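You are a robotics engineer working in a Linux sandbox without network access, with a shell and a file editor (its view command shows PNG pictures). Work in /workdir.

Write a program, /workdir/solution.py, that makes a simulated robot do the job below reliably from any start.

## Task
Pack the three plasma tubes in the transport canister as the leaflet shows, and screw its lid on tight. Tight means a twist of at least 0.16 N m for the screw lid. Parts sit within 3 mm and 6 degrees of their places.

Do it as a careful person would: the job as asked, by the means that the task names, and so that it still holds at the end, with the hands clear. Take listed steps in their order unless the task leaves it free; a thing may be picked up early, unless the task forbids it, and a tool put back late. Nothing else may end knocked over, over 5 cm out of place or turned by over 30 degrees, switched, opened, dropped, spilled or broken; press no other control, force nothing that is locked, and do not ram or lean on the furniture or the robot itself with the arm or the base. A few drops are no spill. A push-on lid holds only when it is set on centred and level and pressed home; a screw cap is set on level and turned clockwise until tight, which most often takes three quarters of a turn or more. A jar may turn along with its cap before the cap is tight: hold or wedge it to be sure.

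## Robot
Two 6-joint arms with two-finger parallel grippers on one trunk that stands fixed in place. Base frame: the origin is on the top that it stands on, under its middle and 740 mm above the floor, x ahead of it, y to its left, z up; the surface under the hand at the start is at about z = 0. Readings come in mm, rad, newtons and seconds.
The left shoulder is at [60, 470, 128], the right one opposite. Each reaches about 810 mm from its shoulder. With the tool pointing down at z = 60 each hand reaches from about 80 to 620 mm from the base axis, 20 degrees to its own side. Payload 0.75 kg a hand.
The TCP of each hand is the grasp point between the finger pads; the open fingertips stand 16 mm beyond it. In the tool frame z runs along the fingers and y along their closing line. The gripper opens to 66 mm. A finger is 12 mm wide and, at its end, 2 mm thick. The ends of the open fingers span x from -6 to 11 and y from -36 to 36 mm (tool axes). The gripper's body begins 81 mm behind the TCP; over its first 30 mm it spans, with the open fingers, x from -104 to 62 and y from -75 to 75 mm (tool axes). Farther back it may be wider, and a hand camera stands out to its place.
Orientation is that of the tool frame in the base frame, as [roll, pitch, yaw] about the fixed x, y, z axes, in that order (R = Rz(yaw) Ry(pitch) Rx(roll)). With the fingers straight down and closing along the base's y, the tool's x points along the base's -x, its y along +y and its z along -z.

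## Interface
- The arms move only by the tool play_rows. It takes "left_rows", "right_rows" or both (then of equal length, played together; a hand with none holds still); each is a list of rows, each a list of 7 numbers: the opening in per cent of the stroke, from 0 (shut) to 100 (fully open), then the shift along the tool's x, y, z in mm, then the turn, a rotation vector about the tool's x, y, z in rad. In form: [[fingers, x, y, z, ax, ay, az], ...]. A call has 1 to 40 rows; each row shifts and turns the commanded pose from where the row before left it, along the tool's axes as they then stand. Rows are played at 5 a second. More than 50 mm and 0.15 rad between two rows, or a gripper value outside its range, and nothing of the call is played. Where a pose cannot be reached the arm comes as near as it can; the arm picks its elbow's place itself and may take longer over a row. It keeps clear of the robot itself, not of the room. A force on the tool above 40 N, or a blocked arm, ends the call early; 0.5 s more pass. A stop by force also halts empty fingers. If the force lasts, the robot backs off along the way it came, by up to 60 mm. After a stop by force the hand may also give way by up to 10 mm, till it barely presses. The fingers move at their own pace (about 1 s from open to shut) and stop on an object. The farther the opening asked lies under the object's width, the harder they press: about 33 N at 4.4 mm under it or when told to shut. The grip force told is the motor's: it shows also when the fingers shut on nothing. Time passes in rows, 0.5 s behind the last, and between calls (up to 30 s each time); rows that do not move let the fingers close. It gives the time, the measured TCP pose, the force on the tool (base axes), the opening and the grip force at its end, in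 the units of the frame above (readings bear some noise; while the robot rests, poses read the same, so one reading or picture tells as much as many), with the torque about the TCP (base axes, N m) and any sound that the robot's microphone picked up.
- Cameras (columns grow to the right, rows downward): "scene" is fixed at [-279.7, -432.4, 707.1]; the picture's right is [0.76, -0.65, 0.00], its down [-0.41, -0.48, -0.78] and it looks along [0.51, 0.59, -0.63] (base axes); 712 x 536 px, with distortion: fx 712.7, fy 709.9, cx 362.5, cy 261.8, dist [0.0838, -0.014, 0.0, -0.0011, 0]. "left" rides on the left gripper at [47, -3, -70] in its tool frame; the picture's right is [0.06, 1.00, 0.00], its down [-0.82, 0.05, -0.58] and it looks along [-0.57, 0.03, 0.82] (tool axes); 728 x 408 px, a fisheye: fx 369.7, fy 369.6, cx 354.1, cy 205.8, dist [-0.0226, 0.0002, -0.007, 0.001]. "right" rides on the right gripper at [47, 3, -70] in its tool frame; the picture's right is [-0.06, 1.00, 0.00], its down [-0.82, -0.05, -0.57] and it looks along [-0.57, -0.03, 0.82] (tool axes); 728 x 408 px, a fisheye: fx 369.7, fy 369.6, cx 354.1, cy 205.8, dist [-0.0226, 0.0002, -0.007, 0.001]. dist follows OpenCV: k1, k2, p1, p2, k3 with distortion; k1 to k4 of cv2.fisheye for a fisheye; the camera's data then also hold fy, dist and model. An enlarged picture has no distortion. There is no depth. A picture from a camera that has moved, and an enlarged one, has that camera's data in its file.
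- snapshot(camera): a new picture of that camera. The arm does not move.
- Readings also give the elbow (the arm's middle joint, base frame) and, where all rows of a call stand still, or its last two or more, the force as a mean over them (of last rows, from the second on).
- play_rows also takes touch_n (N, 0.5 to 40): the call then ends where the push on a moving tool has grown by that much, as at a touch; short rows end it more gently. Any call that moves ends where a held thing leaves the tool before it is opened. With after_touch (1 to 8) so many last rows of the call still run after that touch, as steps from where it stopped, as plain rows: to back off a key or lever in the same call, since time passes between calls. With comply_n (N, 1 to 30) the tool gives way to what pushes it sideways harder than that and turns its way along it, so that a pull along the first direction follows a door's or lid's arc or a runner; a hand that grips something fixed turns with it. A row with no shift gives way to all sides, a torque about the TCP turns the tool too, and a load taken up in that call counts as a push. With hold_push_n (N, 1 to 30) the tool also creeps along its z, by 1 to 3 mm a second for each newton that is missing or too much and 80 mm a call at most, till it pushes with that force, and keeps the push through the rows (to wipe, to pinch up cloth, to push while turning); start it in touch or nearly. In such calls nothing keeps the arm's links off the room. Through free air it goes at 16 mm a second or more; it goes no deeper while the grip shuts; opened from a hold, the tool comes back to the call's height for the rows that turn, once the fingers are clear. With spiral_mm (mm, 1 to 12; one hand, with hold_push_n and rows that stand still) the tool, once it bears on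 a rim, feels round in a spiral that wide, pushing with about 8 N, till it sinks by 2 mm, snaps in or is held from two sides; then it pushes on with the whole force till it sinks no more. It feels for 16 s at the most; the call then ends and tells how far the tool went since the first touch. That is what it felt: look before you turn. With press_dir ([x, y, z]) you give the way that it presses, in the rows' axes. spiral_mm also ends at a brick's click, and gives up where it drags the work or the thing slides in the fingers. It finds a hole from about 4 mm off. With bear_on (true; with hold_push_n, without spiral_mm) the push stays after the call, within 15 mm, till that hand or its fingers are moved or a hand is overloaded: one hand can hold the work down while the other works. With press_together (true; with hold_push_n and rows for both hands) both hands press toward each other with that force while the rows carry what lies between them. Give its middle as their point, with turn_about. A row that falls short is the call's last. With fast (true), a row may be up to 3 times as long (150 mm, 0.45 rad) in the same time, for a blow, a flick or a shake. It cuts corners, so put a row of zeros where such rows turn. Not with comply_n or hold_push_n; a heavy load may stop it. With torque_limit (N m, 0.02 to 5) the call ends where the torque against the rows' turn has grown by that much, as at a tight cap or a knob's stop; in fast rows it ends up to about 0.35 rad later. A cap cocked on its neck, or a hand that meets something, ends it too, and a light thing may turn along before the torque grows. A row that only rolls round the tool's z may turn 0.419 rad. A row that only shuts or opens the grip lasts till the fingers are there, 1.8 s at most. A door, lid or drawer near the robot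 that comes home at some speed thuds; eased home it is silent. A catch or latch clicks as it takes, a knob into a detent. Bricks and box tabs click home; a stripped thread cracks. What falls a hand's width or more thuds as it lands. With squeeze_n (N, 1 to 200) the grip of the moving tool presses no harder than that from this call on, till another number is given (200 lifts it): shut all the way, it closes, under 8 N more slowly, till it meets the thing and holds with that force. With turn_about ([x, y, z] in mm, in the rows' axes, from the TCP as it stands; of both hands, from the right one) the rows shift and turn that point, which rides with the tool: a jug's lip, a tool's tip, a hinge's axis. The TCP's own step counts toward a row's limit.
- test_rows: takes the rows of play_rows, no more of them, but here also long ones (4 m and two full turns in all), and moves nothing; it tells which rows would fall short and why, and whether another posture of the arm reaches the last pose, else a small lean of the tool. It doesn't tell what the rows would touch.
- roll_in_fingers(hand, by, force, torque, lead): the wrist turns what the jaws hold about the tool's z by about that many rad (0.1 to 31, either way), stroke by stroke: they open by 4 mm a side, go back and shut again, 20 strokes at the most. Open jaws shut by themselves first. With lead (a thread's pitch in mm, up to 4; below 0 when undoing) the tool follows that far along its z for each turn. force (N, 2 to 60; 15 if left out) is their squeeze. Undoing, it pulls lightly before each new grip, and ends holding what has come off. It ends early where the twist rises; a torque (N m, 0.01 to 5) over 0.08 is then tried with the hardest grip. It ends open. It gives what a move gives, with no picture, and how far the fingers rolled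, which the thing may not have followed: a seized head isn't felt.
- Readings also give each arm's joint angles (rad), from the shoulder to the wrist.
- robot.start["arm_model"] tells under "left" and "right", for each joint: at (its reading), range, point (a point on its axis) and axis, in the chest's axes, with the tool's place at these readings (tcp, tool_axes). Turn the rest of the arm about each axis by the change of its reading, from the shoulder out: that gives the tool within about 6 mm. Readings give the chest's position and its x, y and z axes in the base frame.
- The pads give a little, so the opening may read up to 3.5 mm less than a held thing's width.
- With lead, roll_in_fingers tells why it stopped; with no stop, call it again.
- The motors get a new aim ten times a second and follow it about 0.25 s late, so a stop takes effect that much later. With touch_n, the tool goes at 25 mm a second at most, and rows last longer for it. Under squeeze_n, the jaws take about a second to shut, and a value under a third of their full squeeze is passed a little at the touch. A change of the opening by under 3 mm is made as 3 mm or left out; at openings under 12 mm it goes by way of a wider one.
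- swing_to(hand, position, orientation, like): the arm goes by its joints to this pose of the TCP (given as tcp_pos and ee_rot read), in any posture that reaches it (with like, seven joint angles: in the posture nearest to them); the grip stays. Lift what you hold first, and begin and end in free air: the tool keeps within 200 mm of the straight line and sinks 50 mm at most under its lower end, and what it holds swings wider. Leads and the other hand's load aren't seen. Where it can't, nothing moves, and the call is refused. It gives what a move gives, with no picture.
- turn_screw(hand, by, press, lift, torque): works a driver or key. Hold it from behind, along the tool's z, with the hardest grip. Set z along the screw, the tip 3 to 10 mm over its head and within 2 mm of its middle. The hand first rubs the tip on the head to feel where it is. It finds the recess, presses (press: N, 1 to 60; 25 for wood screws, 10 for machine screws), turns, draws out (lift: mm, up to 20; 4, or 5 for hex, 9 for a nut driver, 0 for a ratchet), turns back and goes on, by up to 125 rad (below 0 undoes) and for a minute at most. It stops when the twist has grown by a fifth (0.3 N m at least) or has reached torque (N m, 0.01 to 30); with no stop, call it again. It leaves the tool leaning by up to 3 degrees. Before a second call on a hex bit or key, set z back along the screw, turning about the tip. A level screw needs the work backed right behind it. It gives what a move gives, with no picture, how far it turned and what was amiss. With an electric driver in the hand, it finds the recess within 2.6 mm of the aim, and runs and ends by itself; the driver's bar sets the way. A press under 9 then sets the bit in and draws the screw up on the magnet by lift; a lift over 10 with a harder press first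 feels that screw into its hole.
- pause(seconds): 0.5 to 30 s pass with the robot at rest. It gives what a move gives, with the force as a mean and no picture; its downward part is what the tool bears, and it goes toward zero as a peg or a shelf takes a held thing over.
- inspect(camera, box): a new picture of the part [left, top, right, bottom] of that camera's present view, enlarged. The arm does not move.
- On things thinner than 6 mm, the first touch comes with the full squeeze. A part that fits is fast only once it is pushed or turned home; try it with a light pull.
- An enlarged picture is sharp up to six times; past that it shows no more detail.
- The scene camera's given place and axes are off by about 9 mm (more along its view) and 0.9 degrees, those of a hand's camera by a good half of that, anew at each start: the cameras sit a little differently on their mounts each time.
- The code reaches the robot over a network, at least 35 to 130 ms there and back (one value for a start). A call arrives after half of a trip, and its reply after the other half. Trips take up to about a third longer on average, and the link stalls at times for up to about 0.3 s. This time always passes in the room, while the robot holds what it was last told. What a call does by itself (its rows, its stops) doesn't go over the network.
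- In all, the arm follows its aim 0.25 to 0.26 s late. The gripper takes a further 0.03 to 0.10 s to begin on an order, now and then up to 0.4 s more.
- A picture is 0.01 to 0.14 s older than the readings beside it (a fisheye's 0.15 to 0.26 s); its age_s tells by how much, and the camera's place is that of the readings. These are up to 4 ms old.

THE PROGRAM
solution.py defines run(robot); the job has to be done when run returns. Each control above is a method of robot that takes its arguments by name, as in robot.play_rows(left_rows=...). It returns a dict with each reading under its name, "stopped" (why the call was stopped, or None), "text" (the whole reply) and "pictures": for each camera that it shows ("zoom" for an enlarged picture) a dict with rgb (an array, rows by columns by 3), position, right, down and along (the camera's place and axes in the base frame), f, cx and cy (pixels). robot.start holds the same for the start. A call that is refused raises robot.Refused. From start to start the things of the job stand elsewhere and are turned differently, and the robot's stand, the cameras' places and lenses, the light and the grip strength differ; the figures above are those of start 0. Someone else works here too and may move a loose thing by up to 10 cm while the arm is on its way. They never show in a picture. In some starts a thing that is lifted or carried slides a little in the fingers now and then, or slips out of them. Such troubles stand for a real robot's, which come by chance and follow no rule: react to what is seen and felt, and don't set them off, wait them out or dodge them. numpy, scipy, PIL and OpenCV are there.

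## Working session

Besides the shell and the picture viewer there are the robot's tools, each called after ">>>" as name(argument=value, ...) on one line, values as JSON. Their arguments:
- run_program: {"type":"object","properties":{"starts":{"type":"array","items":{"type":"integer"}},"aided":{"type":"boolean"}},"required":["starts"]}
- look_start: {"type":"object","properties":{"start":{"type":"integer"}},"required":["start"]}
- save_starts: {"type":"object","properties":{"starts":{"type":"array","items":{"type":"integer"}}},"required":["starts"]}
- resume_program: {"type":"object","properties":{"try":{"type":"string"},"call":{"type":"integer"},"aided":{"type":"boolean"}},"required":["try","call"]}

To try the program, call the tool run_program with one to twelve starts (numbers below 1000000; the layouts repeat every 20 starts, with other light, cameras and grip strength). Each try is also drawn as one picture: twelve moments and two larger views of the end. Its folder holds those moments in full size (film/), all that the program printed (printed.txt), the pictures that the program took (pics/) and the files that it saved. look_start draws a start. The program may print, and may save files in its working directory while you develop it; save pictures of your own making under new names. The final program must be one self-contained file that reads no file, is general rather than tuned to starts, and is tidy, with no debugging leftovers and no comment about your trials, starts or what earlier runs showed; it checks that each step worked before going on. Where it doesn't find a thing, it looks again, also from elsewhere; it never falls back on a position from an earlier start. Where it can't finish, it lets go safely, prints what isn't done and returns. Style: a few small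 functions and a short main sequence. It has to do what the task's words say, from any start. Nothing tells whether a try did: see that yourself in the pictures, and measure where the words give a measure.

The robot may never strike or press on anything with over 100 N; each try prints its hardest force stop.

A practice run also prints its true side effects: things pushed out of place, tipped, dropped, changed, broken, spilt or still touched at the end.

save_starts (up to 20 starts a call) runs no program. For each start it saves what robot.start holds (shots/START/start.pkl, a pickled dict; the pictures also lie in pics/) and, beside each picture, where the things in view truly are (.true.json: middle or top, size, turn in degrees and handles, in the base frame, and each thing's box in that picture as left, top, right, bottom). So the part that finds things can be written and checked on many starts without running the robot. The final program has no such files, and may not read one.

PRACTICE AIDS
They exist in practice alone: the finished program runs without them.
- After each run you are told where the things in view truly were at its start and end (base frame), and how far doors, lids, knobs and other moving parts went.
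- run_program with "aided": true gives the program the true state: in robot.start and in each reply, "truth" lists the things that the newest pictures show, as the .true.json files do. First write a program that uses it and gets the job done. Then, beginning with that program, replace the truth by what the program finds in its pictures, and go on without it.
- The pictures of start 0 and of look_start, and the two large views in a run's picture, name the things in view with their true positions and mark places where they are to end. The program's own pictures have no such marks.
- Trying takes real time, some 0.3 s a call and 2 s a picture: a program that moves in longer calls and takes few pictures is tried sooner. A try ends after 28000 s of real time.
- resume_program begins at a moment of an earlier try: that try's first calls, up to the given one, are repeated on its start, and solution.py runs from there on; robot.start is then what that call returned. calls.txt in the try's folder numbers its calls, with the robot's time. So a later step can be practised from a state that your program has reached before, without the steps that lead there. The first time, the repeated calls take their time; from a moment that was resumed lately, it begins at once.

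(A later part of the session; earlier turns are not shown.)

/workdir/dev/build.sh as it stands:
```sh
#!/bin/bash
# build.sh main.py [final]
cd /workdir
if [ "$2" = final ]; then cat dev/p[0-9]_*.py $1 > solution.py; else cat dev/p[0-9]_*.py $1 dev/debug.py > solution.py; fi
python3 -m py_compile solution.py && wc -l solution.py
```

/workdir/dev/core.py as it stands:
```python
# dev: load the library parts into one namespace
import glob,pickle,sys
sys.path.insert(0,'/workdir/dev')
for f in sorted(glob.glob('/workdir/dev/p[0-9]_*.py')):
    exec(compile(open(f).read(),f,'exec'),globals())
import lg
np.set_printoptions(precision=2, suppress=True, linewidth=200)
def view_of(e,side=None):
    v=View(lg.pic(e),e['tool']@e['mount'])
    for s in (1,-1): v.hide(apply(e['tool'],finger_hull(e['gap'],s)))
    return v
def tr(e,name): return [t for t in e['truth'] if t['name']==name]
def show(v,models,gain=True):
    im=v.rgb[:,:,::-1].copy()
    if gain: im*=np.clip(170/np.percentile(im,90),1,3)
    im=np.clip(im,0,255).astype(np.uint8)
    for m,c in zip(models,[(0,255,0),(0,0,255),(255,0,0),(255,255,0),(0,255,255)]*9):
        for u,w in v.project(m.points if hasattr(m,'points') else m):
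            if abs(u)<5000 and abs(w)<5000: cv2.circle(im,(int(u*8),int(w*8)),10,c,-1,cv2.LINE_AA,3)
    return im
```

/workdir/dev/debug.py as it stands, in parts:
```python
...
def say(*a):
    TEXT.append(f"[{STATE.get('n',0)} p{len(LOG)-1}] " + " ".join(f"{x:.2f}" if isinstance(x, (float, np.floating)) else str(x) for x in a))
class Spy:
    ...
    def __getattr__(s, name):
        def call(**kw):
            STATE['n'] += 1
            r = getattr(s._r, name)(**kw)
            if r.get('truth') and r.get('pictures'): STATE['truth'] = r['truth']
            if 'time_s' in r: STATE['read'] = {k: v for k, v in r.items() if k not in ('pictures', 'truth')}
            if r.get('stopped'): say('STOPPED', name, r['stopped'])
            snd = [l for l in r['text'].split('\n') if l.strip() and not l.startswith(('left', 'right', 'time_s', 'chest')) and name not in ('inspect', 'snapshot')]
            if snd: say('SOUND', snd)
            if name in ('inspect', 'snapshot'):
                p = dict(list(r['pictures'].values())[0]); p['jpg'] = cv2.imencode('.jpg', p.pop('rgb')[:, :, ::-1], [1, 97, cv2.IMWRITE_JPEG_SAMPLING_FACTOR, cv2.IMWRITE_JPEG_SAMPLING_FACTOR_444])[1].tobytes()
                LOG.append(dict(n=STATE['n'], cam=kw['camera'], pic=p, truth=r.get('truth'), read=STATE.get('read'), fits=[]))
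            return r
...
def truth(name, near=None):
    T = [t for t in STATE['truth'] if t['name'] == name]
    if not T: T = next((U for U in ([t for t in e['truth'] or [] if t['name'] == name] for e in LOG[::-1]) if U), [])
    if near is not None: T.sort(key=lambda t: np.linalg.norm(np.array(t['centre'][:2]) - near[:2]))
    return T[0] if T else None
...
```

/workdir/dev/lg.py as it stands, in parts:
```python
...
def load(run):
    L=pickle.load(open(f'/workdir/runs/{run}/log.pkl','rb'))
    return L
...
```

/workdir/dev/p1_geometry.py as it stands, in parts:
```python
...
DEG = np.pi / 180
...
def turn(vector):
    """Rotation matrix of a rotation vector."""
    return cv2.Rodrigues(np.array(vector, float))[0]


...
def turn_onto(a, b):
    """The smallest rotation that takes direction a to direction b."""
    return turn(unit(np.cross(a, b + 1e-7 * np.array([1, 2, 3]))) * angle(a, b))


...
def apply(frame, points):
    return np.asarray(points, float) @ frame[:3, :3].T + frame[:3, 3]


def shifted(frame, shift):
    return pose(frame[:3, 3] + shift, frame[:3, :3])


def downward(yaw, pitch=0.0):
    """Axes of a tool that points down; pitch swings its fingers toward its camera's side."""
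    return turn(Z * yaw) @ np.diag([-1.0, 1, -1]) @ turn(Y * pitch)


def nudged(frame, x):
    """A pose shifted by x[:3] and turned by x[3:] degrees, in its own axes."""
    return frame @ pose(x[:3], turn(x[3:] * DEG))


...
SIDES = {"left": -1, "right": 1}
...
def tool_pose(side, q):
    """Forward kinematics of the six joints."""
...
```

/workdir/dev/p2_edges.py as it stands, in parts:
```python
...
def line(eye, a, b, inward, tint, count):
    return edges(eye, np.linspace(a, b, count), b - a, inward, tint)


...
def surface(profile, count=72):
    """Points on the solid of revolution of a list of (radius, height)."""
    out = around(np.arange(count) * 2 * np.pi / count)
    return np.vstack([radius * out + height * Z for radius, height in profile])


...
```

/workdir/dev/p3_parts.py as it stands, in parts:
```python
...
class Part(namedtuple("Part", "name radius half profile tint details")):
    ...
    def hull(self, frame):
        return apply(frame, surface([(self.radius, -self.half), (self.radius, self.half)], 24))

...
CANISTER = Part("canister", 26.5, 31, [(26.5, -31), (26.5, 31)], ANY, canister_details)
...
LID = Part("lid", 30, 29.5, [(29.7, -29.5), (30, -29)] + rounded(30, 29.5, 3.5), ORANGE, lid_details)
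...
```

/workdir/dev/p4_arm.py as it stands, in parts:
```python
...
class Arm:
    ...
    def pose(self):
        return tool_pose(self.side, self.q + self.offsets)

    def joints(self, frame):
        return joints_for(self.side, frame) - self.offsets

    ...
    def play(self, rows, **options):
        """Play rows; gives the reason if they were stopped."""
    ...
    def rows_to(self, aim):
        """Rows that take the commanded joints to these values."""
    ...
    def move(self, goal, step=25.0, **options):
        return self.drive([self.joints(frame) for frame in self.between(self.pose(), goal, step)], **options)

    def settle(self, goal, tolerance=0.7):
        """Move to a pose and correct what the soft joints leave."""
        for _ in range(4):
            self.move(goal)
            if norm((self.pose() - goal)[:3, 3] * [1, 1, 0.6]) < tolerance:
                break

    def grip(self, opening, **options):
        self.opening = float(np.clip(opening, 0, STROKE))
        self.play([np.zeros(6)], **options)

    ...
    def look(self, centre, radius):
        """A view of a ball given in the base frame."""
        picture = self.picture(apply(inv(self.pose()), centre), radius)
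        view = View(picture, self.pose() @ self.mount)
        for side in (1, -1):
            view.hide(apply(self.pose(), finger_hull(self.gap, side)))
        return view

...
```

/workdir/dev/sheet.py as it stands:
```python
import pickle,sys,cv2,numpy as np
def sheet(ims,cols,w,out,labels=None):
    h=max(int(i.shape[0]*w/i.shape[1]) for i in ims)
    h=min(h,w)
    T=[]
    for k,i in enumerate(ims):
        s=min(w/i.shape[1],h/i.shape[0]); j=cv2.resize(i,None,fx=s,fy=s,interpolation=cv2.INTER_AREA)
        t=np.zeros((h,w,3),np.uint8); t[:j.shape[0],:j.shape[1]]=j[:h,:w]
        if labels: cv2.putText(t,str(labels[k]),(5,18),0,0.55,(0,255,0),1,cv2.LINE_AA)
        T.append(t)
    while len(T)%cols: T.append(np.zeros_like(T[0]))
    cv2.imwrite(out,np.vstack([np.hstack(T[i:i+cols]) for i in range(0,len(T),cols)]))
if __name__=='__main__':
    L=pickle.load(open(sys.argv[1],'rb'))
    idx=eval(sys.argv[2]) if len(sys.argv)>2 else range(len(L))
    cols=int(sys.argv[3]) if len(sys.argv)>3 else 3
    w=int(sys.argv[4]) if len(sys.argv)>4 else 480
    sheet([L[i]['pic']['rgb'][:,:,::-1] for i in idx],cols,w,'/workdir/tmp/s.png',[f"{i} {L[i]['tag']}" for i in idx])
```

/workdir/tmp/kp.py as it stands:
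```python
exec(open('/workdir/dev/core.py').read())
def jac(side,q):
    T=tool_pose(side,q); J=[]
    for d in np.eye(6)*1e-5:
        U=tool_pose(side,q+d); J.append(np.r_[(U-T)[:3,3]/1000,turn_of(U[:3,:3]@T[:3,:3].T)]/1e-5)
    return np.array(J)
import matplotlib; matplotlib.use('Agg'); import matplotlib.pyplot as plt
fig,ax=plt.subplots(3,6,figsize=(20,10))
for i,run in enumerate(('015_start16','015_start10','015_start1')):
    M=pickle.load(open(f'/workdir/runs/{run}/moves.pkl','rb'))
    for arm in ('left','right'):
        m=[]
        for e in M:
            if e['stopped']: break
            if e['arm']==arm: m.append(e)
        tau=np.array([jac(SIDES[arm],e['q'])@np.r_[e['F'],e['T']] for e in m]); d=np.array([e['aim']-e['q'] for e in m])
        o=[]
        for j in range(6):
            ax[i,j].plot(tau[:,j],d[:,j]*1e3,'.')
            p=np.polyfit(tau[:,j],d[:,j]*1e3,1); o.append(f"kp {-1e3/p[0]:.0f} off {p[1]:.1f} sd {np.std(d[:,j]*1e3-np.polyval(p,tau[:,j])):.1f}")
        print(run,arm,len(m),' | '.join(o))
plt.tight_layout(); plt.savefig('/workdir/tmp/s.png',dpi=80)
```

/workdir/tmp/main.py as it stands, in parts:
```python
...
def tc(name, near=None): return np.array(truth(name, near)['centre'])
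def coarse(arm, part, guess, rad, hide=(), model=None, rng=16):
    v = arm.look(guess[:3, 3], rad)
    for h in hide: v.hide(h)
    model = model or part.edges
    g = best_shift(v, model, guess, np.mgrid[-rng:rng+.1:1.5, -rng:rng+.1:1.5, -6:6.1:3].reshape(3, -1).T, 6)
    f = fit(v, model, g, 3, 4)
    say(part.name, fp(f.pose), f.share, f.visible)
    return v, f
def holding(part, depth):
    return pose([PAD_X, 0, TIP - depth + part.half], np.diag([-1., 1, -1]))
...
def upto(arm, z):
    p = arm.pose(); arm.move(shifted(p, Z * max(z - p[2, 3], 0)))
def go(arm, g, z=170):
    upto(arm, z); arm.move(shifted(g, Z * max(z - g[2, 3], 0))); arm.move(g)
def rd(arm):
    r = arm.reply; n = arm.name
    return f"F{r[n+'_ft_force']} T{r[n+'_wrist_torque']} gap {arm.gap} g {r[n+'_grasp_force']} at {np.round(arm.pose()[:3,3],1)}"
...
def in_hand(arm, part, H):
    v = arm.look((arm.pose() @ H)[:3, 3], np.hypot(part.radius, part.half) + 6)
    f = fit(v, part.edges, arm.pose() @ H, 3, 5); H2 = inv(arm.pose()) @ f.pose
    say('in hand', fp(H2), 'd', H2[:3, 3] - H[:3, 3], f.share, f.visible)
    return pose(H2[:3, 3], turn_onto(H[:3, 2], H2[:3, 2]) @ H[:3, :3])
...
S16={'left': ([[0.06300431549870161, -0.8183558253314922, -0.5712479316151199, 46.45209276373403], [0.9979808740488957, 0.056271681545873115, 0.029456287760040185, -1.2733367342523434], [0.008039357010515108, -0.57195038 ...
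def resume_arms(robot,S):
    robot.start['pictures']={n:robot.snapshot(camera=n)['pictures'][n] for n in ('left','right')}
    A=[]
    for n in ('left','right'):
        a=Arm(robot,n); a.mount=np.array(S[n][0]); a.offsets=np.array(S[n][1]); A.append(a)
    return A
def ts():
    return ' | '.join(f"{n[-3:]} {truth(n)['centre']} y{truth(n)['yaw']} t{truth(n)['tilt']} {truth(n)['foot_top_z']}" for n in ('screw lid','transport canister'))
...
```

```bash
cd /workdir && sed -i '/matplotlib/d; /plt\./d; /ax\[i,j\]/d' tmp/kp.py && cat >> tmp/kp.py <<'EOF'
    print(np.c_[tau[:14],d[:14]*1e3].round(2))
EOF
python3 tmp/kp.py
```

```text
015_start16 left 52 kp 223 off -2.9 sd 3.4 | kp -391 off -2.9 sd 14.0 | kp 478 off -5.0 sd 3.2 | kp 290 off 8.7 sd 3.2 | kp -2871 off 3.1 sd 4.1 | kp 8 off -3.4 sd 4.7
015_start16 right 55 kp 207 off -3.9 sd 4.5 | kp -1153 off 9.3 sd 12.5 | kp 471 off -8.5 sd 4.9 | kp 120 off 5.6 sd 5.7 | kp 20164 off 6.1 sd 5.4 | kp 23 off -2.5 sd 6.5
[[  0.09  -0.15  -2.91   0.04  -2.09  -0.01  -6.     1.95  -1.14  -0.99  12.44  -3.25]
 [ -0.19   0.57   3.43   0.12   2.37   0.03  -4.17  19.87 -17.67   8.9    3.06  -9.57]
 [ -0.11   0.57   3.24   0.23   2.23   0.09  -4.49  20.14 -17.6    9.7    4.58 -10.2 ]
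 [ -0.12   1.27   4.32   0.02   2.09  -0.03 -12.19  20.11 -16.4   14.53   9.66  -7.44]
 [  0.51   0.92   3.76   0.06   2.04  -0.04  -2.55  19.86 -16.44   7.26  10.7    7.31]
 [  0.22  -0.02  -3.96   0.14  -3.23   0.04  -4.07 -11.9   -5.68   5.61  12.93   0.88]
 [ -0.39  -0.09  -3.55  -0.08  -2.08   0.04   2.13 -10.44  -4.92   5.66   7.12  -3.34]
 [ -0.33   0.21  -3.4   -0.02  -2.19   0.04   1.93 -10.04  -5.42   5.65   7.22  -3.53]
 [ -0.12   0.61   3.67  -0.1    1.9   -0.    -0.81  19.05 -14.47   7.41  11.4   -3.17]
 [  0.17  -0.21  -3.32   0.11  -1.68  -0.   -10.42  -5.7   -2.84   8.56   2.68  -7.65]
 [  0.64   1.52   0.41   0.43  -1.06  -0.01 -10.65  -0.56 -17.71  11.87  15.17  -9.44]
 [ -0.61   0.98   3.87  -0.05   2.4   -0.01  -0.81  23.86 -20.13   0.59   0.94  -2.67]
 [ -0.43   0.42   2.95   0.01   2.04   0.    -1.88  23.69 -19.5    1.98   1.96  -4.05]
 [ -0.57   0.72   3.38  -0.03   2.19   0.05  -1.92  23.86 -20.45   6.24   4.37  -8.65]]
015_start10 left 52 kp 152 off -6.9 sd 4.0 | kp 630 off -3.1 sd 12.5 | kp 544 off -0.8 sd 3.3 | kp 251 off 12.2 sd 3.6 | kp -5302 off 3.6 sd 4.0 | kp 9 off -8.1 sd 5.5
015_start10 right 55 kp 204 off -0.7 sd 3.2 | kp -1114 off 10.1 sd 13.6 | kp 482 off -3.8 sd 3.7 | kp 214 off 2.0 sd 5.0 | kp 7684 off 0.4 sd 5.8 | kp 15 off -0.5 sd 5.2
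[[  0.17  -0.41  -3.78   0.27  -2.34   0.1    8.72   6.5    1.03  -3.77   3.78   4.15]
 [ -0.63   0.82   4.29  -0.05   2.82   0.05   1.11  22.82 -18.01   4.33  -0.01  -7.17]
 [ -0.08   0.88   3.95   0.19   2.54   0.01  -1.24  22.18 -17.48   5.15   1.95  -7.85]
 [  0.55   1.23   4.61   0.26   2.39  -0.08  -6.23  20.37 -17.58   8.74   6.95  -4.47]
 [  0.4    1.49   4.75   0.13   2.53  -0.04  -4.48  19.   -10.74   4.38   1.42  -1.53]
 [  0.2   -0.88  -4.68   0.13  -3.28   0.03  -4.16 -14.82   4.64   3.3    2.78  -4.82]
 [ -0.01  -0.5   -4.78   0.13  -2.73   0.02   1.53 -13.7    2.68  -0.52  -0.72  -5.68]
 [ -0.2   -0.26  -4.21   0.06  -2.49   0.06   1.46 -12.72   1.12  -0.52  -0.14  -5.74]
 [ -0.25   0.97   4.36  -0.1    2.24   0.04   1.37  19.4  -15.85   1.69   8.19  -3.56]
 [  0.27  -0.15  -4.24   0.16  -2.36   0.    -0.16  -8.46   2.32   1.49  -1.65   6.78]
 [  0.17   1.76   0.98   0.04  -0.82   0.02  -4.14  -2.13 -15.83   7.26   9.14  -4.81]
 [ -0.84   1.05   4.35  -0.13   2.59   0.    -0.19  16.14  -9.62   3.41  -7.68   2.12]
 [ -0.27   0.87   3.89   0.13   2.37  -0.03  -0.93  15.99  -8.32   4.74  -7.3    1.14]
 [  0.02   1.1    4.44   0.29   2.44   0.04  -3.87  17.18 -10.69   6.36  -2.7   -7.82]]
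015_start1 left 52 kp 151 off -6.5 sd 3.0 | kp -6611 off -4.3 sd 13.1 | kp 458 off -4.7 sd 2.5 | kp 512 off 13.8 sd 3.3 | kp -1873 off 2.2 sd 5.0 | kp 11 off -6.3 sd 4.4
015_start1 right 55 kp 236 off -3.7 sd 3.5 | kp -402 off 9.7 sd 12.9 | kp 445 off -6.1 sd 3.6 | kp 96 off 6.9 sd 5.2 | kp -19409 off 2.3 sd 4.9 | kp 17 off -3.3 sd 6.3
[[  0.17  -0.18  -3.37   0.15  -2.29   0.05  -3.61  -1.26   1.85   0.44   9.71  -3.05]
 [ -0.52   1.26   4.58   0.03   2.83   0.05  -1.5   17.72 -13.85   6.14  -1.89 -12.22]
 [ -0.52   0.72   3.92   0.03   2.61   0.07  -1.57  16.57 -11.7    6.12  -2.89 -12.22]
 [  0.09   1.44   4.67   0.06   2.34  -0.07  -3.19  15.75  -8.01   4.76   0.85   5.98]
 [ -0.4    1.44   4.91  -0.38   2.64  -0.02  -1.69  22.49 -20.95  10.65  14.29  -2.49]
 [  0.24  -0.1   -4.22   0.13  -3.33   0.03 -11.33 -16.05   2.34  14.29   5.58  -9.96]
 [ -0.5   -0.01  -4.18  -0.21  -2.65   0.01  -2.77 -14.2    2.63   8.19  -1.43 -11.91]
 [ -0.13  -0.06  -3.96   0.1   -2.44   0.04  -2.91 -13.49   1.74   8.19  -1.25 -12.04]
 [ -0.07   0.94   4.27   0.03   2.18   0.02  -3.2   16.32 -14.34   9.74   5.59  -8.43]
 [  0.34  -0.24  -3.64   0.26  -1.97   0.01  -6.62  -2.23  -1.94   4.59   1.36  -5.14]
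 [  0.28   1.88   1.8    0.2   -0.37   0.03 -11.62  -5.21 -16.92  13.54   7.4  -15.19]
 [ -0.54   0.81   4.16  -0.03   2.55   0.    -2.9   21.97 -15.92   4.72  -5.51  -3.81]
 [ -0.04   0.81   3.93   0.24   2.46  -0.01  -2.25  19.18 -12.7    4.62  -5.88  -3.11]
 [ -0.33   0.36   3.33   0.09   2.31   0.02  -4.69  23.9  -20.14  10.26   2.57 -13.73]]
```

```bash
cd /workdir && cat > tmp/kp2.py <<'EOF'
exec(open('/workdir/tmp/kp.py').read().split('for i,run')[0])
for run in ('015_start16','015_start10','015_start1'):
    M=pickle.load(open(f'/workdir/runs/{run}/moves.pkl','rb'))
    for arm in ('left','right'):
        m=[]
        for e in M:
            if e['stopped']: break
            if e['arm']==arm: m.append(e)
        s=SIDES[arm]
        J=np.array([jac(s,e['q']) for e in m]); F=np.array([e['F'] for e in m]); T=np.array([e['T'] for e in m])
        qq=np.array([np.array(e['joints'])[[0,1,3,4,5,6]] for e in m]); q=np.array([e['q'] for e in m])
        d=np.array([e['aim']-e['q'] for e in m])
        if arm=='left' and run=='015_start16': print((qq-q).mean(0),(qq-q).std(0)*1e3,(qq+q).mean(0),(qq+q).std(0)*1e3)
        for name,P in (('pinv',np.array([np.linalg.pinv(j[:,:3]) for j in J])),('3j',np.array([np.c_[inv(j[:3,:3]),np.zeros((3,3))] for j in J]))):
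            A=np.concatenate([-P*d[:,None,:],P],2).reshape(-1,12)
            x=np.linalg.lstsq(A,F.ravel(),rcond=1e-6)[0]
            print(run,arm,name,'kp',x[:6].round(),'off',(x[6:]/np.where(x[:6]==0,1,x[:6])*1e3).round(),'res',(A@x-F.ravel()).reshape(-1,3).std(0))
        P=np.array([inv(j[3:,3:]) for j in J])
        A=np.concatenate([-P*d[:,None,3:],P],2).reshape(-1,6); x=np.linalg.lstsq(A,T.ravel(),rcond=None)[0]
        print('   T kp',x[:3].round(1),'off',(x[3:]/x[:3]*1e3).round(),'res',(A@x-T.ravel()).reshape(-1,3).std(0),T.std(0))
EOF
python3 tmp/kp2.py
```

```text
[-0.  0. -0. -0.  0. -0.] [0.87 0.76 0.89 0.92 1.07 0.84] [ 2.46 -0.24  3.68 -0.01  2.86  0.22] [ 211.3   393.53  429.33  136.67  273.92 1257.52]
015_start16 left pinv kp [ 72.  77. 588.  54. 153.  -0.] off [    -11.      29.      -8.      26.      23. -236585.] res [1.46 3.49 2.54]
015_start16 left 3j kp [ 30.  29. 331.  -0.   0.   0.] off [-2. 10. -4. -0.  0.  0.] res [1.64 4.16 3.76]
   T kp [13.1 40.1  3.7] off [ 9.  2. -4.] res [0.18 0.09 0.03] [0.23 0.13 0.04]
015_start16 right pinv kp [ 48.  93. 463.  43. 210.  -0.] off [  2.  26. -12.  -4.  17.  -0.] res [1.95 4.5  3.28]
015_start16 right 3j kp [ 16.  76. 187.  -0.   0.   0.] off [ 0.  9. -8. -0.  0.  0.] res [1.9 4.3 5.1]
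   T kp [ 1.9 47.8 -0. ] off [  6.   7. 123.] res [0.19 0.12 0.04] [0.29 0.17 0.04]
015_start10 left pinv kp [ 47.  84. 569.  21. 165.   0.] off [   -4.    31.    -5.     3.    27. 59697.] res [1.22 3.88 2.38]
015_start10 left 3j kp [ 27.  38. 306.   0.   0.   0.] off [-7.  5.  0.  0.  0.  0.] res [1.45 4.33 3.08]
   T kp [12.2 38.6  2.7] off [12.  2. -9.] res [0.16 0.08 0.03] [0.22 0.12 0.04]
015_start10 right pinv kp [ 53.  85. 577.  38. 213.  -0.] off [ 1. 30. -7. -1. 12. -0.] res [1.57 3.66 3.25]
015_start10 right 3j kp [ 20.  75. 256.   0.   0.   0.] off [ 2. 10. -3.  0.  0.  0.] res [1.75 3.65 5.92]
   T kp [ 0.8 44.4  1.5] off [-1.  1.  0.] res [0.16 0.1  0.04] [0.27 0.16 0.04]
015_start1 left pinv kp [ 87.  83. 578.  67.  46.  -0.] off [     1.      5.     -5.     -3.     16. 123402.] res [1.22 3.24 1.75]
015_start1 left 3j kp [ 41.  32. 326.   0.   0.   0.] off [-7.  7. -4.  0.  0.  0.] res [1.36 3.49 3.2 ]
   T kp [15.4 55.7  3.8] off [14.  1. -6.] res [0.15 0.09 0.03] [0.3  0.15 0.04]
015_start1 right pinv kp [116.  90. 540. 109. 180.   0.] off [-3. 27. -9.  6. 15.  0.] res [2.02 3.55 2.48]
015_start1 right 3j kp [ 19.  61. 249.   0.   0.   0.] off [-3. 10. -5.  0.  0.  0.] res [2.06 3.44 5.34]
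   T kp [ 3.1 49.2  0.8] off [8. 3. 2.] res [0.15 0.09 0.04] [0.26 0.15 0.04]
```

```bash
cd /workdir
sed -i "s/not l.startswith(('left', 'right', 'time_s', 'chest'))/not l.startswith(('left', 'right', 'time_s', 'chest', 'stop'))/; s/say('SOUND', snd)/say('TEXT', snd)/" dev/debug.py
cat > tmp/m.py <<'EOF'
STIFF=np.array([43,265,227,10,37,10.])
def give(arm,force):
    T=arm.pose(); J=np.array([(tool_pose(arm.side,arm.q+arm.offsets+d)-T)[:3,3]/1e-2 for d in np.eye(6)*1e-5])
    return J@force/STIFF
def bd(): return {k:truth('lid board')[k] for k in ('centre','yaw','tilt')}
def run(robot):
    L,Rr=resume_arms(robot,S16)
    L.move(pose([170,190,180],downward(-90*DEG))); L.move(pose([170,190,130],downward(-90*DEG,-0.6)))
    can=pose([139.4,-1,29.2]); YAW=80*DEG+2.5
    contents=lambda can: apply(can,surface([(22.5,39),(20,70)]))
    upto(Rr,180); Rr.move(pose([140,-100,190],downward(YAW))); Rr.move(pose([140,0,170],downward(YAW)))
    v,f=coarse(Rr,CANISTER,can,55,[contents(can)],rng=10); can=pose(f.pose[:3,3])
    Rr.move(pose([120,-200,190],downward(80*DEG))); Rr.look(np.array([120,-150,40]),200)
    c=tc('screw lid'); H=holding(LID,24)
    grasp = lambda P: pose(P[:3, 3], turn_onto(Z, P[:3, 2]) @ turn(Z * 80*DEG)) @ inv(H)
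    go(Rr,shifted(grasp(pose(c)),Z*50)); v,f=coarse(Rr,LID,pose(c),52); g=grasp(f.pose); lid=f.pose
    Rr.settle(g@pose(-Z*32)); Rr.move(g,step=8); Rr.grip(0,squeeze_n=200)
    def st(tag):
        Rr.look(Rr.pose()[:3,3]-Z*40,100); say(tag,rd(Rr),ts(),bd())
    st('gripped'); say('MARK1')
    foot=lid@pose(-Z*29.5); rel=inv(foot)@g
    Rr.move(shifted(g,Z*8),free=False); st('up8')
    for a in ((12,0),(-12,0),(0,12),(0,-12),(0,0)):
        Rr.move(shifted(nudged(foot,np.r_[0,0,0,a,0])@rel,Z*8),free=False); st(a)
    Rr.move(shifted(g,Z*30)); st('up30')
    at=lambda h: pose(can[:3,3]+Z*(31+29.5+h),turn(Z*YAW))@inv(H)
    go(Rr,shifted(at(55),[0,-110,0]),170)
    H=in_hand(Rr,LID,H)
    v,f=coarse(Rr,CANISTER,can,60,[LID.hull(Rr.pose()@H),contents(can)],rng=10)
    Rr.move(at(50)); Rr.move(at(25)); Rr.settle(at(12)); say('hover',Rr.pose()[:3,3]-at(12)[:3,3],rd(Rr))
    L.look(np.array([125,0,70]),70); say(ts())
    Rr.move(at(-6),step=4,free=False); L.look(np.array([125,0,70]),70); say('down',Rr.pose()[:3,3]-at(-6)[:3,3],rd(Rr),ts())
    say('MARK2')
    def twist(a0,a1,push):
        rows=[]; extra=give(Rr,-Z*push); base=Rr.joints(at(-6)); lead=np.where(extra>0,Rr.lead[1],Rr.lead[0]); lead[[0,3,4,5]]=Rr.lead.mean(0)[[0,3,4,5]]
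        for a in np.linspace(a0,a1,int(abs(a1-a0)/0.12)+2)[1:]:
            G=pose(can[:3,3]+Z*(31+29.5-6-a*0.52),turn(Z*(YAW-a)))@inv(H)
            rows+=Rr.rows_to(Rr.joints(G)+lead+extra)
        return Rr.play(rows+[np.zeros(6)]*2)
    a=0
    while a<5.3:
        s=twist(a,a+0.45,10); a+=0.45
        L.look(np.array([125,0,70]),70); say(round(a,2),round(Rr.q[5],2),rd(Rr),ts())
        if s: break
    twist(a,a,0); say('unloaded',rd(Rr))
    Rr.grip(66); L.look(np.array([125,0,70]),70); say('open',rd(Rr),ts())
    Rr.move(shifted(Rr.pose(),Z*40),step=8); L.look(np.array([125,0,70]),70); say('off',rd(Rr),ts())
EOF
cat dev/t_base.py tmp/m.py > tmp/main.py && dev/build.sh tmp/main.py
```

```text
655 solution.py
```

>>> resume_program(try="011_start16", call=169, aided=true)

```text
start 16: the program ran to its end; ended at 291 s after 77 calls; force stops 0; side effects: none; picture: runs/016_start16/film.png
truly, at the start (base frame, mm): transport canister middle [140.0, 2.0, 31.0], turned -104.0 degrees; absorbent pad middle [85.0, 229.0, 18.0], turned -82.0 degrees; foam insert middle [269.0, 235.0, 25.0], turned -66.0 degrees; plasma tube middle [95.0, 160.0, 51.0], turned -82.0 degrees; plasma tube middle [135.0, 165.0, 51.0], turned -82.0 degrees; plasma tube middle [174.0, 171.0, 51.0], turned -82.0 degrees; screw lid middle [89.0, -220.0, 41.0], turned -30.0 degrees; canister leaflet middle [383.0, -36.0, 133.0], turned -96.0 degrees; tube board middle [124.0, 204.0, 19.0], turned -82.0 degrees; lid board middle [114.0, -198.0, 7.0], turned -76.0 degrees
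truly, at the end (base frame, mm): transport canister middle [138.0, 5.0, 31.0], turned -98.0 degrees; foam insert middle [138.0, 5.0, 45.0], turned -64.0 degrees; plasma tube middle [138.0, 18.0, 61.0], turned -120.0 degrees; plasma tube middle [127.0, 1.0, 61.0], turned -178.0 degrees; plasma tube middle [148.0, -1.0, 61.0], turned -59.0 degrees; screw lid middle [138.0, 5.0, 83.0], turned 162.0 degrees; tube board middle [124.0, 204.0, 19.0], turned -82.0 degrees; canister leaflet middle [383.0, -36.0, 133.0], turned -96.0 degrees; lid board middle [119.0, -202.0, 7.0], turned -81.0 degrees
```

```bash
cd /workdir && cut -c1-330 runs/016_start16/say.txt; python3 dev/lg.py 016_start16 "[2,5,6,7,9,12,13,14,15,16,28,30]" 4 440
```

```text
[8 p2] canister [139.9  -0.7  29.9] ax[0.01 0.01 1.  ] 0.72 0.56
[14 p4] lid [  91.  -222.8   38.4] ax[0.006 0.007 1.   ] 0.84 1.00
[20 p5] gripped F[0.4, 0.8, 4.8] T[-0.15, -0.02, -0.02] gap 58.5 g 30.9 at [  90.5 -218.    61. ] lid [88.0, -220.0, 40.0] y-30.0 t0 [10.0, 70.0] | ter [136.0, 1.0, 31.0] y-92.0 t0 [0.0, 62.0] {'centre': [113.0, -198.0, 7.0], 'yaw': -77.0, 'tilt': 0}
[20 p5] MARK1
[22 p6] up8 F[-1.8, 0.4, -10.4] T[0.34, 0.09, -0.04] gap 58.5 g 30.9 at [  92.1 -220.5   67. ] lid [89.0, -223.0, 46.0] y-30.0 t1 [16.0, 76.0] | ter [136.0, 1.0, 31.0] y-92.0 t0 [0.0, 62.0] {'centre': [115.0, -200.0, 12.0], 'yaw': -77.0, 'tilt': 1}
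[24 p7] (12, 0) F[1.0, 10.1, 0.0] T[-0.46, 0.05, 0.09] gap 58.5 g 31.0 at [  92.2 -229.7   67.8] lid [90.0, -228.0, 47.0] y-29.0 t11 [10.0, 83.0] | ter [136.0, 1.0, 31.0] y-92.0 t0 [0.0, 62.0] {'centre': [115.0, -199.0, 17.0], 'yaw': -76.0, 'tilt': 11}
[26 p8] (-12, 0) F[-0.7, -12.6, 3.6] T[0.43, 0.19, 0.02] gap 58.5 g 30.9 at [  91.6 -210.2   68.5] lid [89.0, -216.0, 49.0] y-29.0 t9 [14.0, 85.0] | ter [136.0, 1.0, 31.0] y-92.0 t0 [0.0, 62.0] {'centre': [115.0, -199.0, 13.0], 'yaw': -76.0, 'tilt': 7}
[28 p9] (0, 12) F[2.8, 10.5, -2.4] T[-0.34, 0.13, 0.15] gap 58.5 g 31.4 at [ 102.8 -219.3   66.5] lid [96.0, -222.0, 47.0] y-31.0 t12 [10.0, 83.0] | ter [136.0, 1.0, 31.0] y-92.0 t0 [0.0, 62.0] {'centre': [118.0, -199.0, 7.0], 'yaw': -82.0, 'tilt': 0}
[30 p10] (0, -12) F[1.1, 9.8, -0.8] T[-0.23, 0.03, -0.08] gap 58.5 g 31.3 at [  81.3 -220.1   67.2] lid [83.0, -222.0, 47.0] y-31.0 t13 [9.0, 85.0] | ter [136.0, 1.0, 31.0] y-92.0 t0 [0.0, 62.0] {'centre': [119.0, -202.0, 7.0], 'yaw': -81.0, 'tilt': 0}
[32 p11] (0, 0) F[-1.4, 0.8, -6.3] T[-0.14, -0.07, 0.03] gap 58.5 g 30.8 at [  91.4 -219.4   68.6] lid [89.0, -222.0, 48.0] y-30.0 t2 [17.0, 79.0] | ter [136.0, 1.0, 31.0] y-92.0 t0 [0.0, 62.0] {'centre': [119.0, -202.0, 7.0], 'yaw': -81.0, 'tilt': 0}
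[34 p12] up30 F[-1.1, 1.5, -8.1] T[0.37, -0.02, -0.01] gap 58.5 g 30.6 at [  93.  -220.    90.1] lid [90.0, -222.0, 70.0] y-30.0 t2 [39.0, 101.0] | ter [136.0, 1.0, 31.0] y-92.0 t0 [0.0, 62.0] {'centre': [119.0, -202.0, 7.0], 'yaw': -81.0, 'tilt': 0}
[38 p13] in hand [ 6.2 -0.1 26.2] ax[-0.006  0.001 -1.   ] d [ 2.715 -0.072  4.743] 0.35 0.82
[39 p14] canister [140.3  -1.8  32.1] ax[ 0.013 -0.008  1.   ] 0.83 0.51
[45 p14] hover [-0.202  0.012 -0.983] F[-0.8, -1.3, -4.5] T[0.05, 0.04, 0.04] gap 58.5 g 31.4 at [135.3  -4.9 127.7]
[46 p15] lid [136.0, 1.0, 97.0] y111.0 t1 [67.0, 127.0] | ter [136.0, 1.0, 31.0] y-92.0 t0 [0.0, 62.0]
[48 p16] down [0.454 0.462 5.62 ] F[-0.4, 8.1, 16.1] T[-0.57, -0.25, -0.04] gap 58.5 g 31.2 at [136.   -4.4 116.3] lid [137.0, 2.0, 86.0] y111.0 t1 [56.0, 115.0] | ter [136.0, 1.0, 31.0] y-92.0 t1 [0.0, 62.0]
[48 p16] MARK2
[50 p17] 0.45 -2.00 F[0.2, 1.1, 18.9] T[0.01, -0.09, 0.06] gap 58.5 g 30.9 at [134.3  -3.3 115.7] lid [136.0, 1.0, 85.0] y86.0 t0 [55.0, 115.0] | ter [136.0, 1.0, 31.0] y-93.0 t0 [0.0, 62.0]
[52 p18] 0.90 -1.54 F[-0.2, 0.9, 18.3] T[-0.43, -0.18, 0.1] gap 58.5 g 30.8 at [133.7  -1.3 115.4] lid [136.0, 0.0, 85.0] y60.0 t0 [55.0, 115.0] | ter [136.0, 1.0, 31.0] y-93.0 t0 [0.0, 62.0]
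[54 p19] 1.35 -1.10 F[-1.2, -4.4, 16.7] T[-0.24, -0.15, 0.08] gap 58.5 g 31.1 at [134.5   0.9 115.1] lid [136.0, 0.0, 85.0] y34.0 t0 [55.0, 114.0] | ter [136.0, 0.0, 31.0] y-94.0 t0 [0.0, 62.0]
[56 p20] 1.80 -0.64 F[-1.4, -11.5, 13.5] T[0.2, -0.04, 0.04] gap 58.5 g 30.7 at [136.3   3.  114.8] lid [136.0, 0.0, 84.0] y8.0 t0 [55.0, 114.0] | ter [136.0, 0.0, 31.0] y-94.0 t0 [0.0, 62.0]
[58 p21] 2.25 -0.20 F[-0.6, -5.3, 17.4] T[-0.3, -0.12, 0.06] gap 58.5 g 30.3 at [139.2   3.4 114.5] lid [136.0, 0.0, 84.0] y-17.0 t0 [55.0, 114.0] | ter [136.0, 0.0, 31.0] y-94.0 t0 [0.0, 62.0]
[60 p22] 2.70 0.24 F[0.8, 4.3, 22.7] T[-0.48, -0.18, 0.07] gap 58.5 g 30.8 at [141.9   3.5 114.4] lid [136.0, 0.0, 84.0] y-43.0 t0 [54.0, 114.0] | ter [136.0, 0.0, 31.0] y-95.0 t0 [0.0, 62.0]
[62 p23] 3.15 0.69 F[1.2, 8.7, 23.2] T[-0.47, -0.1, 0.06] gap 58.5 g 30.9 at [144.    2.4 113.9] lid [136.0, 0.0, 84.0] y-69.0 t0 [54.0, 113.0] | ter [136.0, 0.0, 31.0] y-95.0 t0 [0.0, 62.0]
[64 p24] 3.60 1.13 F[1.9, 10.0, 21.8] T[-0.46, -0.03, 0.12] gap 58.5 g 30.7 at [145.2   0.4 113.5] lid [136.0, 1.0, 84.0] y-95.0 t0 [54.0, 113.0] | ter [136.0, 1.0, 31.0] y-96.0 t0 [0.0, 62.0]
[66 p25] 4.05 1.58 F[2.5, 9.2, 24.2] T[-0.5, 0.2, 0.1] gap 58.5 g 31.2 at [145.5  -2.  113.2] lid [136.0, 1.0, 83.0] y-121.0 t0 [54.0, 113.0] | ter [136.0, 1.0, 31.0] y-96.0 t0 [0.0, 62.0]
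[68 p26] 4.50 2.04 F[1.8, 11.0, 22.8] T[-0.27, 0.21, 0.05] gap 58.5 g 30.7 at [144.7  -4.6 113. ] lid [136.0, 1.0, 83.0] y-147.0 t0 [54.0, 113.0] | ter [136.0, 1.0, 31.0] y-97.0 t0 [0.0, 62.0]
[70 p27] 4.95 2.49 F[2.1, 5.4, 21.0] T[0.2, 0.02, 0.05] gap 58.5 g 30.6 at [143.   -5.4 112.9] lid [137.0, 2.0, 83.0] y-172.0 t0 [53.0, 113.0] | ter [136.0, 1.0, 31.0] y-97.0 t0 [0.0, 62.0]
[72 p28] 5.40 2.94 F[1.7, 10.8, 21.5] T[-0.33, -0.12, 0.09] gap 58.5 g 30.7 at [140.3  -6.7 112.1] lid [137.0, 1.0, 83.0] y162.0 t0 [53.0, 112.0] | ter [136.0, 1.0, 31.0] y-97.0 t0 [0.0, 62.0]
[73 p28] unloaded F[1.0, -0.8, -0.1] T[-0.35, 0.14, 0.04] gap 58.5 g 30.8 at [141.2  -4.1 116.6]
[75 p29] open F[-1.4, -9.9, -2.6] T[0.09, -0.07, 0.04] gap 66.0 g 0.1 at [141.2  -4.  116.7] lid [138.0, 5.0, 83.0] y162.0 t0 [53.0, 112.0] | ter [138.0, 5.0, 31.0] y-98.0 t0 [0.0, 62.0]
[77 p30] off F[0.1, 0.6, -6.6] T[0.35, 0.04, -0.02] gap 66.0 g 0.0 at [141.4  -3.5 150.8] lid [138.0, 5.0, 83.0] y162.0 t0 [53.0, 112.0] | ter [138.0, 5.0, 31.0] y-98.0 t0 [0.0, 62.0]
```

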